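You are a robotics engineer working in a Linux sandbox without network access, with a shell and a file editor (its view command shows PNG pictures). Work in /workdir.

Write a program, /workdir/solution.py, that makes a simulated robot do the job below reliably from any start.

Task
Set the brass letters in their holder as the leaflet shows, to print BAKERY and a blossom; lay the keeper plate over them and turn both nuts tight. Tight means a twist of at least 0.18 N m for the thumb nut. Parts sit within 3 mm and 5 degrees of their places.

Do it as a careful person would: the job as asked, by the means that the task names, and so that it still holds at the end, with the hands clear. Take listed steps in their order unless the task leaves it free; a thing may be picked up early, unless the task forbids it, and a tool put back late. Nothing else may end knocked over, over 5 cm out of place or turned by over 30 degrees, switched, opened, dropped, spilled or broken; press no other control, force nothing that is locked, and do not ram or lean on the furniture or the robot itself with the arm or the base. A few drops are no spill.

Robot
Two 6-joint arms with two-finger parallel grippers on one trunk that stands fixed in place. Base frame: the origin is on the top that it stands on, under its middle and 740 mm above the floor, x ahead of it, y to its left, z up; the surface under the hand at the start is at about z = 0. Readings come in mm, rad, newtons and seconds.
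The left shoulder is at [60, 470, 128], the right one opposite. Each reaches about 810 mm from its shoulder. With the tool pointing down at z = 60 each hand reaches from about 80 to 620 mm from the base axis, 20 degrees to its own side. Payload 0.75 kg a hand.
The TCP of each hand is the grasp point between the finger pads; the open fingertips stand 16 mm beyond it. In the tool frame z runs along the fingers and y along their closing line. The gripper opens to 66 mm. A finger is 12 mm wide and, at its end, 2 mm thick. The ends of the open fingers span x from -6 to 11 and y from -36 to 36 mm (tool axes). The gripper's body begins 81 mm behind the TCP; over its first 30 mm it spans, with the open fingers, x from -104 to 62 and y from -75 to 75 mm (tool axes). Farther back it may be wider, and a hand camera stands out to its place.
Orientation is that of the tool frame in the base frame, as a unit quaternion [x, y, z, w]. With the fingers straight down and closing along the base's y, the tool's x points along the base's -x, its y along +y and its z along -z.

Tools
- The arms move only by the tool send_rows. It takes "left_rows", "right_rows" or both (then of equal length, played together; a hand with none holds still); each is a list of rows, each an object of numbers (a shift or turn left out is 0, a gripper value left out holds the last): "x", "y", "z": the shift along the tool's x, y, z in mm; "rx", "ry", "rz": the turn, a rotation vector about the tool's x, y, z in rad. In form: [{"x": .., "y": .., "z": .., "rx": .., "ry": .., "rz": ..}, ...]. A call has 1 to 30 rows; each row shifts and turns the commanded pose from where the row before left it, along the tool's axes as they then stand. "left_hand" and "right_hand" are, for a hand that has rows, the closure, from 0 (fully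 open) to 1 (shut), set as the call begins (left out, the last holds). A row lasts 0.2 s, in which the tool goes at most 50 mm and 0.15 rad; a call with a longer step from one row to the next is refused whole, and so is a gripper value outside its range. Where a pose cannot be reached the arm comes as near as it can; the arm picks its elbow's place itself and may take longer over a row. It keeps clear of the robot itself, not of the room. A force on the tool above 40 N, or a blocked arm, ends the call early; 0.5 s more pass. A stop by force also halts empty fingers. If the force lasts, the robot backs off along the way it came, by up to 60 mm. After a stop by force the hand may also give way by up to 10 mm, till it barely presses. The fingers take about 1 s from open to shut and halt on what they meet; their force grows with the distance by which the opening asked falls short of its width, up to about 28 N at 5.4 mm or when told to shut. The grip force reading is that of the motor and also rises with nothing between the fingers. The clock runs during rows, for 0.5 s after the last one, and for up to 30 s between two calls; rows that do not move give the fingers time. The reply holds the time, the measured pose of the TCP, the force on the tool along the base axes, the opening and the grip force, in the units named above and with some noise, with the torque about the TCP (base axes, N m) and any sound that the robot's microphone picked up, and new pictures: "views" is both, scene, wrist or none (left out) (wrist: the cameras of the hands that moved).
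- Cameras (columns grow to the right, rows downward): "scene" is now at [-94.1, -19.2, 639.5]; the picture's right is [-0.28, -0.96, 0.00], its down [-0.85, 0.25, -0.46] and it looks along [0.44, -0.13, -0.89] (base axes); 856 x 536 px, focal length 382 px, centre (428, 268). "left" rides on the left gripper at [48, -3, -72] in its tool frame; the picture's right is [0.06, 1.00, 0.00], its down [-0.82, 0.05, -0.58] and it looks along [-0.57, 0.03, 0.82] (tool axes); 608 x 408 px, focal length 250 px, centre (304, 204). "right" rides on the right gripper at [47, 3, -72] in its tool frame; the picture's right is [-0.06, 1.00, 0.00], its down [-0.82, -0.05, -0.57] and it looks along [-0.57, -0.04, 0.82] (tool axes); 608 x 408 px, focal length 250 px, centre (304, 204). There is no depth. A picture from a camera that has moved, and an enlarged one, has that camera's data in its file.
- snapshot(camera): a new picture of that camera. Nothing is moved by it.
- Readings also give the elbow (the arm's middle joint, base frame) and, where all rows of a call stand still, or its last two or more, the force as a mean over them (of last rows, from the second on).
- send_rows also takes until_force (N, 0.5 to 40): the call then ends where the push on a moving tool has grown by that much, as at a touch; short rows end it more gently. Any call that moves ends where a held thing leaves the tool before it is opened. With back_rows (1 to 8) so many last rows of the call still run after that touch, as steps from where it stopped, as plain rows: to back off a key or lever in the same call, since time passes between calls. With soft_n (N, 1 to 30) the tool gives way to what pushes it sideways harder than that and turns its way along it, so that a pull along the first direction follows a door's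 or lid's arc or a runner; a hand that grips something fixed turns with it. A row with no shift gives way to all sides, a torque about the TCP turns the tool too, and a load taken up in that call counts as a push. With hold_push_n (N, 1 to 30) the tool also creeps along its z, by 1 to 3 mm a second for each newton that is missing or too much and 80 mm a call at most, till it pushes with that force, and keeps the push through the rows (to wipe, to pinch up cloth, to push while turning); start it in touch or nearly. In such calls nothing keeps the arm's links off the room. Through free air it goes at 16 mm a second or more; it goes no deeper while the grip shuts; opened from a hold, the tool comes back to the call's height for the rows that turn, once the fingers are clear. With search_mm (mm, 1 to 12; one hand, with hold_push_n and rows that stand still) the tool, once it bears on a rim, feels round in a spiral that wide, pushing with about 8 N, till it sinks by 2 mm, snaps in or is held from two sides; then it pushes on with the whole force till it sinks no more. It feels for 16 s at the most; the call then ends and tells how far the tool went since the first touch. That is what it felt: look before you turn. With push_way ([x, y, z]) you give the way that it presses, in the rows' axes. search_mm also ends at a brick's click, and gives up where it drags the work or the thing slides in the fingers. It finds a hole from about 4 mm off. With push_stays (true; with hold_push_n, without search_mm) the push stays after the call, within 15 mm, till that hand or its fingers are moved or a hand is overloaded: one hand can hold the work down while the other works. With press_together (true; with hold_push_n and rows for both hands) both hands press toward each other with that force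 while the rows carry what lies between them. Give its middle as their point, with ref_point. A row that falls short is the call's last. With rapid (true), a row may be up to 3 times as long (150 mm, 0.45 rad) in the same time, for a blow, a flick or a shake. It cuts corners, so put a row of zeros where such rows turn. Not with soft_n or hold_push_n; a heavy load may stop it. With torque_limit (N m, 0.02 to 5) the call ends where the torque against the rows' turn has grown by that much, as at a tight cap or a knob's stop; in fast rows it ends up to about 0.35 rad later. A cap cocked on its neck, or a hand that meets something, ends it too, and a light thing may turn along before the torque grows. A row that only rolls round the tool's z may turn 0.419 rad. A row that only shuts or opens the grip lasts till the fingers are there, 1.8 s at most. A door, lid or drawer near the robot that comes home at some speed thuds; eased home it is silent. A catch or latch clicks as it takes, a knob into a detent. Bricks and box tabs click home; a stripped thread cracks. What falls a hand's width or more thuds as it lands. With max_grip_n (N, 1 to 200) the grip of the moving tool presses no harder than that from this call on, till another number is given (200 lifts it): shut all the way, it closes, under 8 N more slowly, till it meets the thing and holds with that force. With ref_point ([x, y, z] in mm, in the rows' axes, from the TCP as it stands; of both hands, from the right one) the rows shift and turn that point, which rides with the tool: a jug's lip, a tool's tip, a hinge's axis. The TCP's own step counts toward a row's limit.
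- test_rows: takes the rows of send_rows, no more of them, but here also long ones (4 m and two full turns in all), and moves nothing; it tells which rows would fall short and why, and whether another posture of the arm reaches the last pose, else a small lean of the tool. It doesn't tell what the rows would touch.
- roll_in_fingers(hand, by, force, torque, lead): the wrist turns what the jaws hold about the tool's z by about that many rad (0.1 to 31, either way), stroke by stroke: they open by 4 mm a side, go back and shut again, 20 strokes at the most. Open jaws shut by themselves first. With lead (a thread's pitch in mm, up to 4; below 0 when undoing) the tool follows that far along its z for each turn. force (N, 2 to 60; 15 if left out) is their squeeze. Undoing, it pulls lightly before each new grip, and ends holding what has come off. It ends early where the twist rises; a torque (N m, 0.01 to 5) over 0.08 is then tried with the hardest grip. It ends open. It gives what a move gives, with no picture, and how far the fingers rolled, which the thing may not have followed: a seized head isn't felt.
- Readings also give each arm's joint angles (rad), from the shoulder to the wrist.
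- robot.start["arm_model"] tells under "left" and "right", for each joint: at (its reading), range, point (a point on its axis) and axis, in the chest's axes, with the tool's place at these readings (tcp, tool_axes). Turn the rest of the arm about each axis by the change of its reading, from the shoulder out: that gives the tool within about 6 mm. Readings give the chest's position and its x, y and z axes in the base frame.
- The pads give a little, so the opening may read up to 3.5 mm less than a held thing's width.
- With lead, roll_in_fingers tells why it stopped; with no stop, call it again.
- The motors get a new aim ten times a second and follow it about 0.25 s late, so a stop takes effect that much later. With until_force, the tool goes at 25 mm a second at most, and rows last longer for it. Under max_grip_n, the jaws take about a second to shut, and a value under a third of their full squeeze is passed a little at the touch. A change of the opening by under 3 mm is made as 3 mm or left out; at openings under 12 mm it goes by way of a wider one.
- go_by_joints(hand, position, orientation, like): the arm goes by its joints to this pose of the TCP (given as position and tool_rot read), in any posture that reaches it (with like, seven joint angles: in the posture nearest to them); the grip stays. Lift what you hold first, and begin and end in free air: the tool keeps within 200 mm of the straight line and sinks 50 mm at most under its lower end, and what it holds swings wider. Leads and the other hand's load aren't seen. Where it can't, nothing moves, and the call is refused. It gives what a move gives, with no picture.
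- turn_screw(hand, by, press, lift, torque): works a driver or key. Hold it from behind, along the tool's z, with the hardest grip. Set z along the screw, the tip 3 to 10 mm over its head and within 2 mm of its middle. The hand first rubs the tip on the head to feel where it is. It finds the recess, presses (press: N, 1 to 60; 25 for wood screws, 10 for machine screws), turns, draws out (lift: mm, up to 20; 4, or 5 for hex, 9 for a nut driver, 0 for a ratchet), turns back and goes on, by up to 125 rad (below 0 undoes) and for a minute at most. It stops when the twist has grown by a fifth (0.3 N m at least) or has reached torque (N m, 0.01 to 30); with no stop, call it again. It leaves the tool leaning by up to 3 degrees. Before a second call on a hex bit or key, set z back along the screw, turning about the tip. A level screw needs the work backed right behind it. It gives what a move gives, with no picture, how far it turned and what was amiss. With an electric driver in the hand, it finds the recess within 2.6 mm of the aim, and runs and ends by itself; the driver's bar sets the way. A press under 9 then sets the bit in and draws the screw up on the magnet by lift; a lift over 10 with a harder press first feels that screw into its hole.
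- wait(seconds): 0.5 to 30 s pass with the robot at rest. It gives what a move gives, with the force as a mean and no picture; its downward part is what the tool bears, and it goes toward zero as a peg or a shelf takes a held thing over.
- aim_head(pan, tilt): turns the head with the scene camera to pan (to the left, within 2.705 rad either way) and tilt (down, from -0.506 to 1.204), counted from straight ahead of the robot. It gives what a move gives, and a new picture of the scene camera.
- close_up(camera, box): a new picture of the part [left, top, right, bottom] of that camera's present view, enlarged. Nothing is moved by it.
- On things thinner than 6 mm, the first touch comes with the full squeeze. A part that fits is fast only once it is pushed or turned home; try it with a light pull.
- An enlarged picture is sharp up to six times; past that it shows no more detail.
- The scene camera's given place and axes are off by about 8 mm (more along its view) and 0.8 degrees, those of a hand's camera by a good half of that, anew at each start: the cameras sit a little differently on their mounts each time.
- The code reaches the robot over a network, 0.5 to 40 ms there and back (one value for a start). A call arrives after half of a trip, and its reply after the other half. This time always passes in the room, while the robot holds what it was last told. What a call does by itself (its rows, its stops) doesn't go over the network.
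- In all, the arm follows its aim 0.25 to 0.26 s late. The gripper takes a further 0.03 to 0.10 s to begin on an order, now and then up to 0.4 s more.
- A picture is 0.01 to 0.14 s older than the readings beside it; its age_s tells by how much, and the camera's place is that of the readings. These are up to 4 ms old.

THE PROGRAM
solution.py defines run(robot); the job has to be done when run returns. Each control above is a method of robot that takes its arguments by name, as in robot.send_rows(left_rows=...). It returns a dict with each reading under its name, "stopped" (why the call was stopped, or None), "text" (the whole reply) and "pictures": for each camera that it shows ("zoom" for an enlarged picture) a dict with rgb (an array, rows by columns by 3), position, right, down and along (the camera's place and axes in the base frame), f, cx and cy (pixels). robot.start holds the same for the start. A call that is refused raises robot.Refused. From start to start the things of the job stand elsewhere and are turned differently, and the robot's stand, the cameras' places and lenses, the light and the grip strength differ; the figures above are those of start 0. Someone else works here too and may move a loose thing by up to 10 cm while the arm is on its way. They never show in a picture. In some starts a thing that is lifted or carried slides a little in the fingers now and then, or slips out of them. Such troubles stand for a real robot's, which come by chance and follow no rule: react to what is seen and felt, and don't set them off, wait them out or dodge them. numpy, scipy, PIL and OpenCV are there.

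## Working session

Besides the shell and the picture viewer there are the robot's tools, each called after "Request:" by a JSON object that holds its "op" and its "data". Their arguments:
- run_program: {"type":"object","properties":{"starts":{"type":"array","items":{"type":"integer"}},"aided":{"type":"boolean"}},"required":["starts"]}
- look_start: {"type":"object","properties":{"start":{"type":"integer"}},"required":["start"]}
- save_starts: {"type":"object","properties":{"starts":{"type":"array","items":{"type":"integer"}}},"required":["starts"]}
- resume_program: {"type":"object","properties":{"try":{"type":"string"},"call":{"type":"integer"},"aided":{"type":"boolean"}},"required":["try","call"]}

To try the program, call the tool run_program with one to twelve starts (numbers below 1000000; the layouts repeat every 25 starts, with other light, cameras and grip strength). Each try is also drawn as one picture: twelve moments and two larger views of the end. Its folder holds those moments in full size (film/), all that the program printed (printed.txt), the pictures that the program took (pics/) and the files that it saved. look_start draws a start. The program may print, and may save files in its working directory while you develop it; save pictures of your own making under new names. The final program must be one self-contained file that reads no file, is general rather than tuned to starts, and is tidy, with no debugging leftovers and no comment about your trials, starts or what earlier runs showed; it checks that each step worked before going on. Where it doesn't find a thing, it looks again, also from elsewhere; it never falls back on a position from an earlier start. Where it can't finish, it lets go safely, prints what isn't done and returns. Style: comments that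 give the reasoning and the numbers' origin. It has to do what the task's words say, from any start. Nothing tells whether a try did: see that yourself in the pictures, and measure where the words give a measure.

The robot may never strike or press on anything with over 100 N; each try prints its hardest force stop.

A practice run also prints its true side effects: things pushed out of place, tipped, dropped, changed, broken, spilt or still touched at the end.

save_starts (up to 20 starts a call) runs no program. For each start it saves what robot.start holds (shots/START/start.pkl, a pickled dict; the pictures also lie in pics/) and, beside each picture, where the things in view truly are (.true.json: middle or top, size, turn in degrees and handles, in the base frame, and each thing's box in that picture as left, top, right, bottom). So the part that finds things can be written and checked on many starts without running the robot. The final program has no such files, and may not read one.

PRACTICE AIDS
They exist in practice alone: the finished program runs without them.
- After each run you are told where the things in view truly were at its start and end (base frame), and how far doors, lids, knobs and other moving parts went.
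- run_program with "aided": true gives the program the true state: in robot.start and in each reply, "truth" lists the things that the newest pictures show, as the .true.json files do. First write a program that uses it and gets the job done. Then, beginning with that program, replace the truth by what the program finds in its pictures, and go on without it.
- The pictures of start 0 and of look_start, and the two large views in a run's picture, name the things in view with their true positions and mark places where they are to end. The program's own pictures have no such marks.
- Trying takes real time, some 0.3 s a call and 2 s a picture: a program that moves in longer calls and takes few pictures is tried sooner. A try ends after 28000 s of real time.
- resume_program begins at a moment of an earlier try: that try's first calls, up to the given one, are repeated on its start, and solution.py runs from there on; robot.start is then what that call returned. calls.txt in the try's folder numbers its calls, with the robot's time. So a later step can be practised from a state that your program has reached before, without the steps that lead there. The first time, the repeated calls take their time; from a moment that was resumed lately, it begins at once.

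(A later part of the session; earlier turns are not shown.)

View /workdir/pics/m.png

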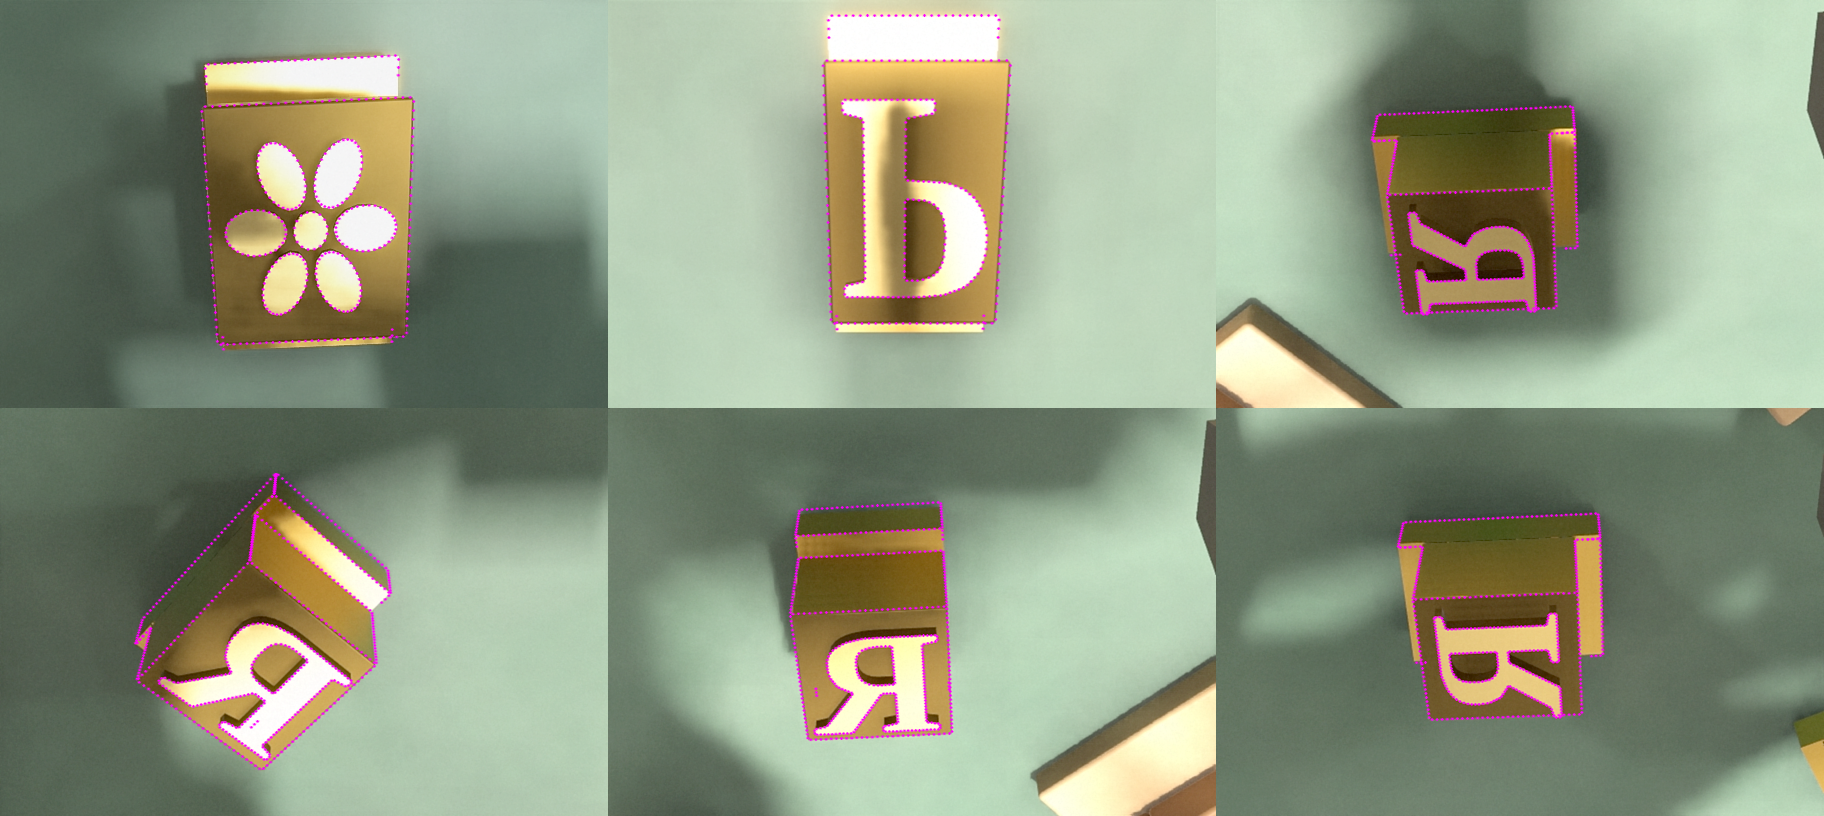

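```bash
cd /workdir; ls; ls dev runs; cat dev/vcore.py; cat dev/glyphs.py
```

```text
dev
mont.py
pics
runs
shots
solution.py
start0
tab.py
dev:
an2.py
blk0.pkl
bundle.py
e1.py
e2.py
e3.py
e4.py
explib.py
geo1.py
geo2.py
geo3.py
geo4.py
geo5.py
geo6.py
geo7.py
geo7b.py
geo8.py
glyph0.pkl
glyphs.py
vcore.py

runs:
002_start1
004_start5
005_start10
006_start5
007_start10
008_start35
import numpy as np
import cv2
from scipy.spatial.transform import Rotation as Rot

def pose(p=(0, 0, 0), R=None):
    T = np.eye(4); T[:3, 3] = p
    if R is not None: T[:3, :3] = R
    return T
def turn(v): return Rot.from_rotvec(np.array(v, float)).as_matrix()
def turn_z(a): return turn([0, 0, a])
def rotvec(R): return Rot.from_matrix(R).as_rotvec()
def carry(T, P): return np.asarray(P, float) @ T[:3, :3].T + T[:3, 3]
inv = np.linalg.inv

class View:
    def __init__(self, pic):
        self.rgb = np.asarray(pic['rgb'])
        u, _, vt = np.linalg.svd(np.array([pic['right'], pic['down'], pic['along']], float).T)
        self.T = pose(pic['position'], u @ vt)
        self.f, self.c = float(pic['f']), np.array([pic['cx'], pic['cy']], float) - 0.5
        self.log = np.log(self.rgb.astype(np.float32) + 8)
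        self.h, self.w = self.rgb.shape[:2]
        self._g = {}
    def project(self, P):
        Q = (np.asarray(P, float) - self.T[:3, 3]) @ self.T[:3, :3]
        return self.c + self.f * Q[..., :2] / np.maximum(Q[..., 2:], 1e-3)
    def on_plane(self, uv, T):
        uv = np.asarray(uv, float)
        C = inv(T) @ self.T
        d = np.concatenate([(uv - self.c) / self.f, np.ones(uv.shape[:-1] + (1,))], -1) @ C[:3, :3].T
        return C[:3, 3] - d * (C[2, 3] / d[..., 2:])
    def flat(self, img, T, half, res):
        x = np.arange(-round(half[0] * res), round(half[0] * res) + 1) / res
        y = np.arange(-round(half[1] * res), round(half[1] * res) + 1) / res
        X, Y = np.meshgrid(x, y)
        uv = self.project(carry(T, np.stack([X, Y, 0 * X], -1))).astype(np.float32)
        return cv2.remap(img, uv[..., 0], uv[..., 1], cv2.INTER_LINEAR, borderMode=cv2.BORDER_REPLICATE)
    def grad(self, s):
        if s not in self._g:
            b = cv2.GaussianBlur(self.log, (0, 0), s)
            k = s * 2.5 / 8
            self._g[s] = cv2.Sobel(b, -1, 1, 0) * k, cv2.Sobel(b, -1, 0, 1) * k
        return self._g[s]

# Edge kinds: weights on the log-RGB gradient that give a positive answer when
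# the edge is crossed from the inside of the outline to its outside.
BRIGHT = (-0.2, -0.35, -0.45)
DARK = (0.33, 0.34, 0.33)
METAL = (0.8, 0.0, -0.8)
ANY = (0.0, 0.0, 0.0)

class Edges:
    def __init__(self, parts):
        P, D, K, F, I = [], [], [], [], []
        for i, (pts, kind, closed, step, facing) in enumerate(parts):
            pts = np.asarray(pts, float)
            for a, b in zip(pts, np.roll(pts, -1, 0) if closed else pts[1:]):
                length = np.linalg.norm(b - a)
                n = max(1, int(round(length / step)))
                P += [a + (b - a) * (k + 0.5) / n for k in range(n)]
                D += [(b - a) / length] * n
                K += [kind] * n
                F += [facing] * n
                I += [i] * n
        self.P, self.D, self.K, self.F, self.I = (np.array(x) for x in (P, D, K, F, I))

def edge_points(view, E, T, reach, hidden=None):
    P = carry(T, E.P)
    uv = view.project(P)
    t = view.project(P + 0.05 * E.D @ T[:3, :3].T) - uv
    size = np.linalg.norm(t, axis=1)
    n = np.stack([t[:, 1], -t[:, 0]], 1) / (size[:, None] + 1e-9)
    ray = P - view.T[:3, 3]
    depth = ray @ view.T[:3, 2]
    ok = (depth > 20) & (size > 0.012 * view.f / np.maximum(depth, 20))
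    ok &= ((E.F @ T[:3, :3].T) * ray).sum(1) <= -0.12 * np.linalg.norm(ray, axis=1) * np.linalg.norm(E.F, axis=1)
    ok &= (uv > 3).all(1) & (uv[:, 0] < view.w - 4) & (uv[:, 1] < view.h - 4)
    if hidden is not None:
        i = np.flatnonzero(ok)
        ok[i] = hidden[uv[i, 1].astype(int), uv[i, 0].astype(int)] == 0
    i = np.flatnonzero(ok)
    if len(i) < 8:
        return None
    d = np.arange(-reach, reach + 0.1, 0.5)
    S = (uv[i, None] + d[:, None] * n[i, None]).astype(np.float32)
    gx, gy = (cv2.remap(g, S[..., 0], S[..., 1], cv2.INTER_CUBIC) for g in view.grad(1.0))
    across = gx * n[i, 0, None, None] + gy * n[i, 1, None, None]
    along = gy * n[i, 0, None, None] - gx * n[i, 1, None, None]
    signed = np.abs(E.K[i]).sum(1)[:, None] > 0
    r = np.where(signed, (across * E.K[i, None]).sum(2), np.sqrt((across ** 2).mean(2)))
    s = np.where(signed, np.abs((along * E.K[i, None]).sum(2)), np.sqrt((along ** 2).mean(2)))
    a, b, c = r[:, :-2], r[:, 1:-1], r[:, 2:]
    peak = (b > a) & (b >= c) & (b > 0.02)
    at = d[1:-1] + 0.25 * (a - c) / np.minimum(a - 2 * b + c, -1e-9) * peak
    strength = peak * b ** 2 / (b ** 2 + 0.1 ** 2 + 4 * s[:, 1:-1] ** 2)
    return i, uv[i], n[i], at, strength, view.f / depth[i]

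def fit(view, E, T, spread, slack=2.0, hidden=None, prior=None):
    prior = T if prior is None else prior
    W = np.diag(1 / np.array(spread, float) ** 2) if np.ndim(spread) == 1 else np.linalg.inv(spread)
    T = T.copy()
    scale = np.median(view.f / np.maximum((carry(T, E.P) - view.T[:3, 3]) @ view.T[:3, 2], 60))
    sigma = max(1.0, slack * scale)
    while True:
        got = edge_points(view, E, T, np.ceil(2.5 * sigma + 1), hidden)
        if got is None:
            return T, 0.0, None
        i, uv, n, at, strength, mag = got
        J = np.empty((len(i), 6))
        for k in range(6):
            J[:, k] = ((view.project(carry(T @ nudge(np.eye(6)[k] * 1e-4), E.P[i])) - uv) * n).sum(1) * 1e4
        off = inv(prior) @ T
        off = np.r_[off[:3, 3], rotvec(off[:3, :3])]
        x = np.zeros(6)
        for _ in range(4):
            like = strength * np.exp(-0.5 * ((at - (J @ x)[:, None]) / sigma) ** 2)
            best = like.argmax(1)
            w, d = like[np.arange(len(i)), best], at[np.arange(len(i)), best]
            H = (J.T * w) @ J / (2 * sigma) ** 2 + W
            x = np.linalg.solve(H, (J.T * w) @ d / (2 * sigma) ** 2 - W @ off)
        T = T @ nudge(x)
        if sigma <= 0.71:
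            hit = (strength * (np.abs(at - (J @ x)[:, None]) < 1.3)).max(1)
            return T, float(np.mean(hit > 0.25)), dict(i=i, pts=uv + n * d[:, None], n=n, w=w, hit=hit, cov=np.linalg.inv(H))
        sigma = max(0.7, sigma * 0.65)

def nudge(x): return pose(x[:3], turn(x[3:]))
GLYPHS = {
    'B': (18.0, '-6.9,-5.9 -7.45,-4.7 -7.65,-3.4 -7.55,-2.05 -6.9,-0.8 -6.15,-0.2 -5.25,0.2 -3.65,0.6 -5.4,1.8 '
                '-6.25,3.1 -6.4,4.4 -6.3,5.35 -5.75,6.55 -4.7,7.35 -2.9,7.9 0,8 7.6,8 7.6,7 5.6,6.6 5.6,-6.6 '
                '7.6,-7 7.6,-8 -1.8,-8 -3.95,-7.65 -5.7,-6.95;'
                '-2.55,-6.15 -1.4,-6.55 1.7,-6.55 1.7,-0.25 -1.5,-0.25 -3,-1.05 -3.55,-2.55 -3.5,-4.15 -3.2,-5.3;'
                '-1.5,1.65 -0.5,1.3 1.7,1.3 1.7,6.55 -0.8,6.55 -1.6,6.15 -2.1,5.5 -2.35,4 -2.05,2.25'),
    'A': (19.8, '-8.55,-8 -8.55,-7 -7.35,-6.65 -1.75,8 1.75,8 7.35,-6.65 8.55,-7 8.55,-8 3.65,-8 3.65,-7 '
                '5.65,-6.65 4.2,-2.7 -1.7,-2.7 -3.2,-6.65 -1.45,-7 -1.45,-8;-1.25,-1.3 3.7,-1.3 1.2,5.45'),
    'K': (21.2, '-9.2,-8 -9.2,-7 -7.65,-6.6 -0.75,2.15 -5.95,6.6 -7.9,7 -7.9,8 -2.3,8 -2.3,7 -3.6,6.65 3.35,0.5 '
                '3.35,6.6 1.3,7 1.3,8 9.2,8 9.2,7 7.2,6.6 7.2,-6.6 9.2,-7 9.2,-8 1.1,-8 1.1,-7 3.35,-6.6 '
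                '3.35,-1.55 2.05,-0.4 -3.85,-8'),
    'E': (17.4, '-7.2,-8 -7.35,-3.3 -6.05,-3.3 -5.35,-6.35 1.45,-6.5 1.45,-0.6 -2.55,-0.6 -2.95,-2.4 -4.2,-2.4 '
                '-4.2,2.7 -2.95,2.7 -2.55,0.95 1.45,0.95 1.45,6.55 -4.65,6.45 -5.1,3.8 -6.3,3.8 -6.3,8 7.35,8 '
                '7.35,7 5.35,6.6 5.35,-6.6 7.35,-7 7.35,-8'),
    'R': (20.2, '8.55,-8 0.75,-8 0.75,-7 2.8,-6.6 2.8,-1.3 0.95,-1.3 -3.5,-8 -8.75,-8 -8.75,-7 -7,-6.6 -2.9,-1 '
                '-4.9,0.2 -5.75,1.8 -5.95,3.05 -5.9,4.55 -5.5,5.65 -4.75,6.55 -3.3,7.4 -0.8,8 8.75,8 8.75,7 '
                '6.75,6.6 6.75,-6.6 8.55,-7;'
                '-0.9,0.5 0.3,0.2 2.8,0.2 2.8,6.55 0.6,6.55 -0.4,6.4 -1.35,5.95 -1.8,5.35 -2.05,4.5 -2.1,2.75 -1.75,1.35'),
    'Y': (19.7, '-4.65,-8 -4.65,-7 -2.1,-6.6 -2.1,-1.8 -6.7,6.65 -8.5,7 -8.5,8 -2.85,8 -2.85,7 -4.75,6.65 -1.3,0.3 '
                '2.2,6.65 0.15,7 0.15,8 8.5,8 8.5,7 6.65,6.65 1.85,-1.8 1.85,-6.6 4.4,-7 4.4,-8'),
    'P': (16.7, '-1.65,-8 -1.65,-7 1,-6.6 1,-1.85 -2.95,-1.65 -4.55,-1.15 -5.7,-0.35 -6.5,0.75 -6.95,2.35 '
                '-6.95,4.1 -6.45,5.8 -5.1,7.1 -2.9,7.85 -0.7,8 6.95,8 6.95,7 4.9,6.6 4.9,-6.6 6.75,-7 6.75,-8;'
                '1,-0.35 1,6.55 -0.55,6.55 -1.7,6.2 -2.4,5.65 -2.8,4.75 -2.95,2.6 -2.65,1.05 -1.95,0.2 -1.1,-0.2'),
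    'F': (16.4, '-1.9,-8 -1.9,-7 0.9,-6.6 0.9,-1 -3.1,-1 -3.5,-2.8 -4.75,-2.8 -4.75,2.3 -3.5,2.3 -3.1,0.55 '
                '0.9,0.55 0.9,6.55 -5.15,6.45 -5.6,3.8 -6.8,3.8 -6.8,8 6.8,8 6.8,7 4.8,6.6 4.8,-6.6 6.8,-7 6.8,-8'),
}
def oval(a, b, n=16, at=(0, 0), angle=0.0):
    t = -np.arange(n) * 2 * np.pi / n
    return (np.stack([a * np.cos(t), b * np.sin(t)], 1) + at) @ turn_z(angle)[:2, :2].T
def glyph(name):
    if name == 'blossom':
        return 20.2, [oval(1.72, 1.72)] + [oval(3.1, 2.08, at=(5.58, 0), angle=k * np.pi / 3) for k in range(6)]
    width, text = GLYPHS[name]
    return width, [np.array([p.split(',') for p in loop.split()], float) for loop in text.split(';')]
def lifted(xy, z): return np.c_[xy, np.full(len(xy), z)]
def box(a, b, z): return np.array([(-a, -b, z), (-a, b, z), (a, b, z), (a, -b, z)], float)
UP = (0, 0, 1)
```

```bash
cd /workdir; cat dev/explib.py; cat dev/bundle.py; cat dev/geo8.py; cat tab.py; cat mont.py
```

```text
import numpy as np, pickle, json, time
from scipy.spatial.transform import Rotation as Rot
np.set_printoptions(precision=2,suppress=True,linewidth=200)
LOG=[]
class Bot:
    def __init__(s,robot):
        s.r=robot; s.st=dict(robot.start); s.n=0
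    def call(s,name,**kw):
        r=getattr(s.r,name)(**kw); s.n+=1
        s.st.update({k:v for k,v in r.items() if k!='pictures'})
        LOG.append((name,kw,{k:(v if k!='pictures' else {c:{a:b for a,b in p.items() if a!='rgb'} for c,p in v.items()}) for k,v in r.items()}))
        return r
    def pose(s,h):
        return np.array(s.st[h+'_position'],float),Rot.from_quat(s.st[h+'_tool_rot']).as_matrix()
    def rows(s,h,p,R,step=25,rstep=0.14,hold=0):
        p0,R0=s.pose(h)
        rv=Rot.from_matrix(R0.T@R).as_rotvec()
        n=int(max(1,np.ceil(np.linalg.norm(p-p0)/step),np.ceil(np.linalg.norm(rv)/rstep)))
        out=[]
        for i in range(n):
            Ri=R0@Rot.from_rotvec(rv*i/n).as_matrix()
            d=Ri.T@(p-p0)/n
            out.append(dict(zip(('x','y','z','rx','ry','rz'),map(float,[*d,*(rv/n)]))))
        return out+[{'x':0.0}]*hold
    def move(s,h,p,R,step=25,hold=0,**kw):
        rows=s.rows(h,np.array(p,float),R,step,hold=hold)
        for i in range(0,len(rows),30):
            r=s.call('send_rows',**{h+'_rows':rows[i:i+30]},**kw)
        return r
    def err(s,h,p,R):
        p0,R0=s.pose(h)
        return p0-np.array(p),np.degrees(Rot.from_matrix(R0@R.T).as_rotvec())
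    def save(s):
        pickle.dump(LOG,open('log.pkl','wb'))
def down(yaw):
    "tool down, tool x toward yaw (deg)"
    c,sn=np.cos(np.radians(yaw)),np.sin(np.radians(yaw))
    x=np.array([c,sn,0]);z=np.array([0,0,-1.]);return np.array([x,np.cross(z,x),z]).T
exec(open('dev/vcore.py').read()); exec(open('dev/glyphs.py').read())
import pickle
from PIL import Image
np.set_printoptions(precision=2,suppress=True,linewidth=200)
def draw(v,E,T,im=None,o=None):
    im=(255*(v.rgb/255)**0.7).astype(np.uint8).copy() if im is None else im
    g=edge_points(v,E,T,2)
    if g is None: return im
    for u in g[1]: cv2.circle(im,tuple(np.int32(u*16)),12,(255,0,255),-1,cv2.LINE_AA,4)
    return im
def bundle(items,x0,names,rounds=4,slack=1.0,sd=None):
    """items: [view, modelfn(x)->parts, T, hidden]"""
    x=np.array(x0,float); x00=x.copy()
    for it in range(rounds):
        H=np.diag(1/np.array(sd if sd is not None else np.ones(len(x)))**2*0.05); g=H@(x00-x); sc=[]
        for item in items:
            v,fn,T,hid=item; E=Edges(fn(x)); T,q,o=fit(v,E,T,[10,10,10,.1,.1,.1],slack if it==0 else 0.4,hid); item[2]=T; sc.append(q)
            if o is None: continue
            i=o['i']; uv=v.project(carry(T,E.P[i])); r=((o['pts']-uv)*o['n']).sum(1); J=[]
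            for k in range(6): J.append(((v.project(carry(T@nudge(np.eye(6)[k]*1e-4),E.P[i]))-uv)*o['n']).sum(1)*1e4)
            for k in range(len(x)):
                P2=Edges(fn(x+np.eye(len(x))[k]*1e-5)).P
                J.append(((v.project(carry(T,P2[i]))-uv)*o['n']).sum(1)*1e5 if len(P2)==len(E.P) else 0*r)
            J=np.array(J).T; A=(J.T*o['w'])@J; A[:6,:6]+=np.diag([.01]*3+[100]*3); b=(J.T*o['w'])@r
            S=A[6:,:6]@np.linalg.inv(A[:6,:6]); H=H+A[6:,6:]-S@A[:6,6:]; g=g+b[6:]-S@b[:6]
        x=x+np.linalg.solve(H,g)
        print(' '.join(f'{n}={a:.3f}' for n,a in zip(names,x)),np.array(sc))
    print('sd',np.sqrt(np.diag(np.linalg.inv(H)))*0.5)
    return x
def pnp(v,P,uv):
    K=np.array([[v.f,0,v.c[0]],[0,v.f,v.c[1]],[0,0,1]])
    ok,r,t=cv2.solvePnP(np.array(P,float),np.array(uv,float),K,None,flags=cv2.SOLVEPNP_SQPNP)
    return v.T@pose(t.ravel(),turn(r.ravel()))
def sheet(tiles,cols=3,out='pics/m.png'):
    tiles=list(tiles)+[tiles[0]*0]*(-len(tiles)%cols)
    Image.fromarray(np.vstack([np.hstack(tiles[i:i+cols]) for i in range(0,len(tiles),cols)])).save(out)
exec(open('dev/bundle.py').read())
p7=pickle.load(open('runs/007_start10/pics.pkl','rb')); p8=pickle.load(open('runs/008_start35/pics.pkl','rb'))
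names=['gs','L','zface','zfl','F']+list('BAKERY')+['blossom','P']
def parts(name):
  def fn(x):
    gs,L,zf,zl,F=x[:5]; w=x[names.index(name)]/2; out=[(lifted(l*gs,23),BRIGHT,True,0.5,UP) for l in glyph(name)[1]]
    out.append((box(w,L/2,zf),ANY,True,0.7,UP))
    for s in (1,-1):
        f=(0,s,0); g=(s,0,0)
        out+=[([(-w,s*F/2,zl),(w,s*F/2,zl)],ANY,False,0.7,(0,s*1.0,0.3)),([(-w,s*F/2,0),(w,s*F/2,0)],ANY,False,0.7,f),([(-w,s*L/2,zl),(w,s*L/2,zl)],ANY,False,0.7,f),
              ([(s*w,-F/2,0),(s*w,F/2,0)],ANY,False,0.7,g)]
        for t in (1,-1):
            out+=[([(t*w,s*F/2,0),(t*w,s*F/2,zl)],ANY,False,0.7,f),([(t*w,s*F/2,0),(t*w,s*F/2,zl)],ANY,False,0.7,(t,0,0)),
                  ([(t*w,s*L/2,zl),(t*w,s*F/2,zl)],ANY,False,0.7,(t,0,0)),([(t*w,s*L/2,zl),(t*w,s*L/2,zf)],ANY,False,0.7,f),([(t*w,s*L/2,zl),(t*w,s*L/2,zf)],ANY,False,0.7,(t,0,0)),
                  ([(t*w,s*F/2,zl),(t*w,s*F/2-s*2,zl)],ANY,False,0.7,UP)]
    return out
  return fn
items=[]
(L,h),blk=pickle.load(open('dev/blk0.pkl','rb'))
for k,(w,T) in blk.items():
    n=k if k=='blossom' else k.upper(); items.append([View(p7[k]),parts(n),T@pose((0,0,-21)),None])
c=[(-10.1,10.65,21),(10.1,10.65,21),(10.1,-10.65,21),(-10.1,-10.65,21)]
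for k,uv in (('r0',[(336,187),(340,307),(188,313),(173,194)]),('r1',[(252,157),(375,256),(263,361),(138,271)]),('r2',[(184,206),(340,201),(343,325),(201,331)]),('r4',[(213,311),(197,191),(360,184),(365,306)])):
    v=View(p8[k]); T=pnp(v,c,uv); items.append([v,parts('R'),T,None])
x=bundle(items,[0.99,21.3,21,8,28]+[glyph(n)[0] for n in names[5:]],names,6,0.6,sd=[.1,1,1,1,1e-4]+[1]*8)
for v,fn,T,_ in items: print(T[:3,3],np.degrees(T[:2,2]))
sheet([draw(v,Edges(fn(x)),T) for v,fn,T,_ in items[6:]])
import json,pickle,glob
for s in range(40):
    try: T=json.load(open(f'shots/{s}/pics/000_scene.true.json'))['things']
    except: continue
    d=pickle.load(open(f'shots/{s}/start.pkl','rb'))
    print(s,d['head pan, tilt'],d['left_position'],d['right_position'],d['scene']['position'] if 'scene' in d else '', d['pictures']['scene']['position'], d['pictures']['scene']['f'],d['pictures']['left']['f'])
    print('   ',' | '.join(f"{t['name'].replace('letter ','').replace(' block','')} {t['centre'][0]:.0f},{t['centre'][1]:.0f},{t['yaw']:.0f}"+(f" T{t['tilt']}" if t['tilt'] else '') for t in T))
import sys
from PIL import Image
def mont(files,out,cols=2,scale=1.0):
    ims=[Image.open(f).convert('RGB') for f in files]
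    w=max(i.width for i in ims); h=max(i.height for i in ims)
    rows=(len(ims)+cols-1)//cols
    im=Image.new('RGB',(w*cols,h*rows))
    for i,x in enumerate(ims): im.paste(x,((i%cols)*w,(i//cols)*h))
    if scale!=1: im=im.resize((int(im.width*scale),int(im.height*scale)),Image.LANCZOS)
    im.save(out)
if __name__=='__main__':
    mont(sys.argv[4:],sys.argv[1],int(sys.argv[2]),float(sys.argv[3]))
```

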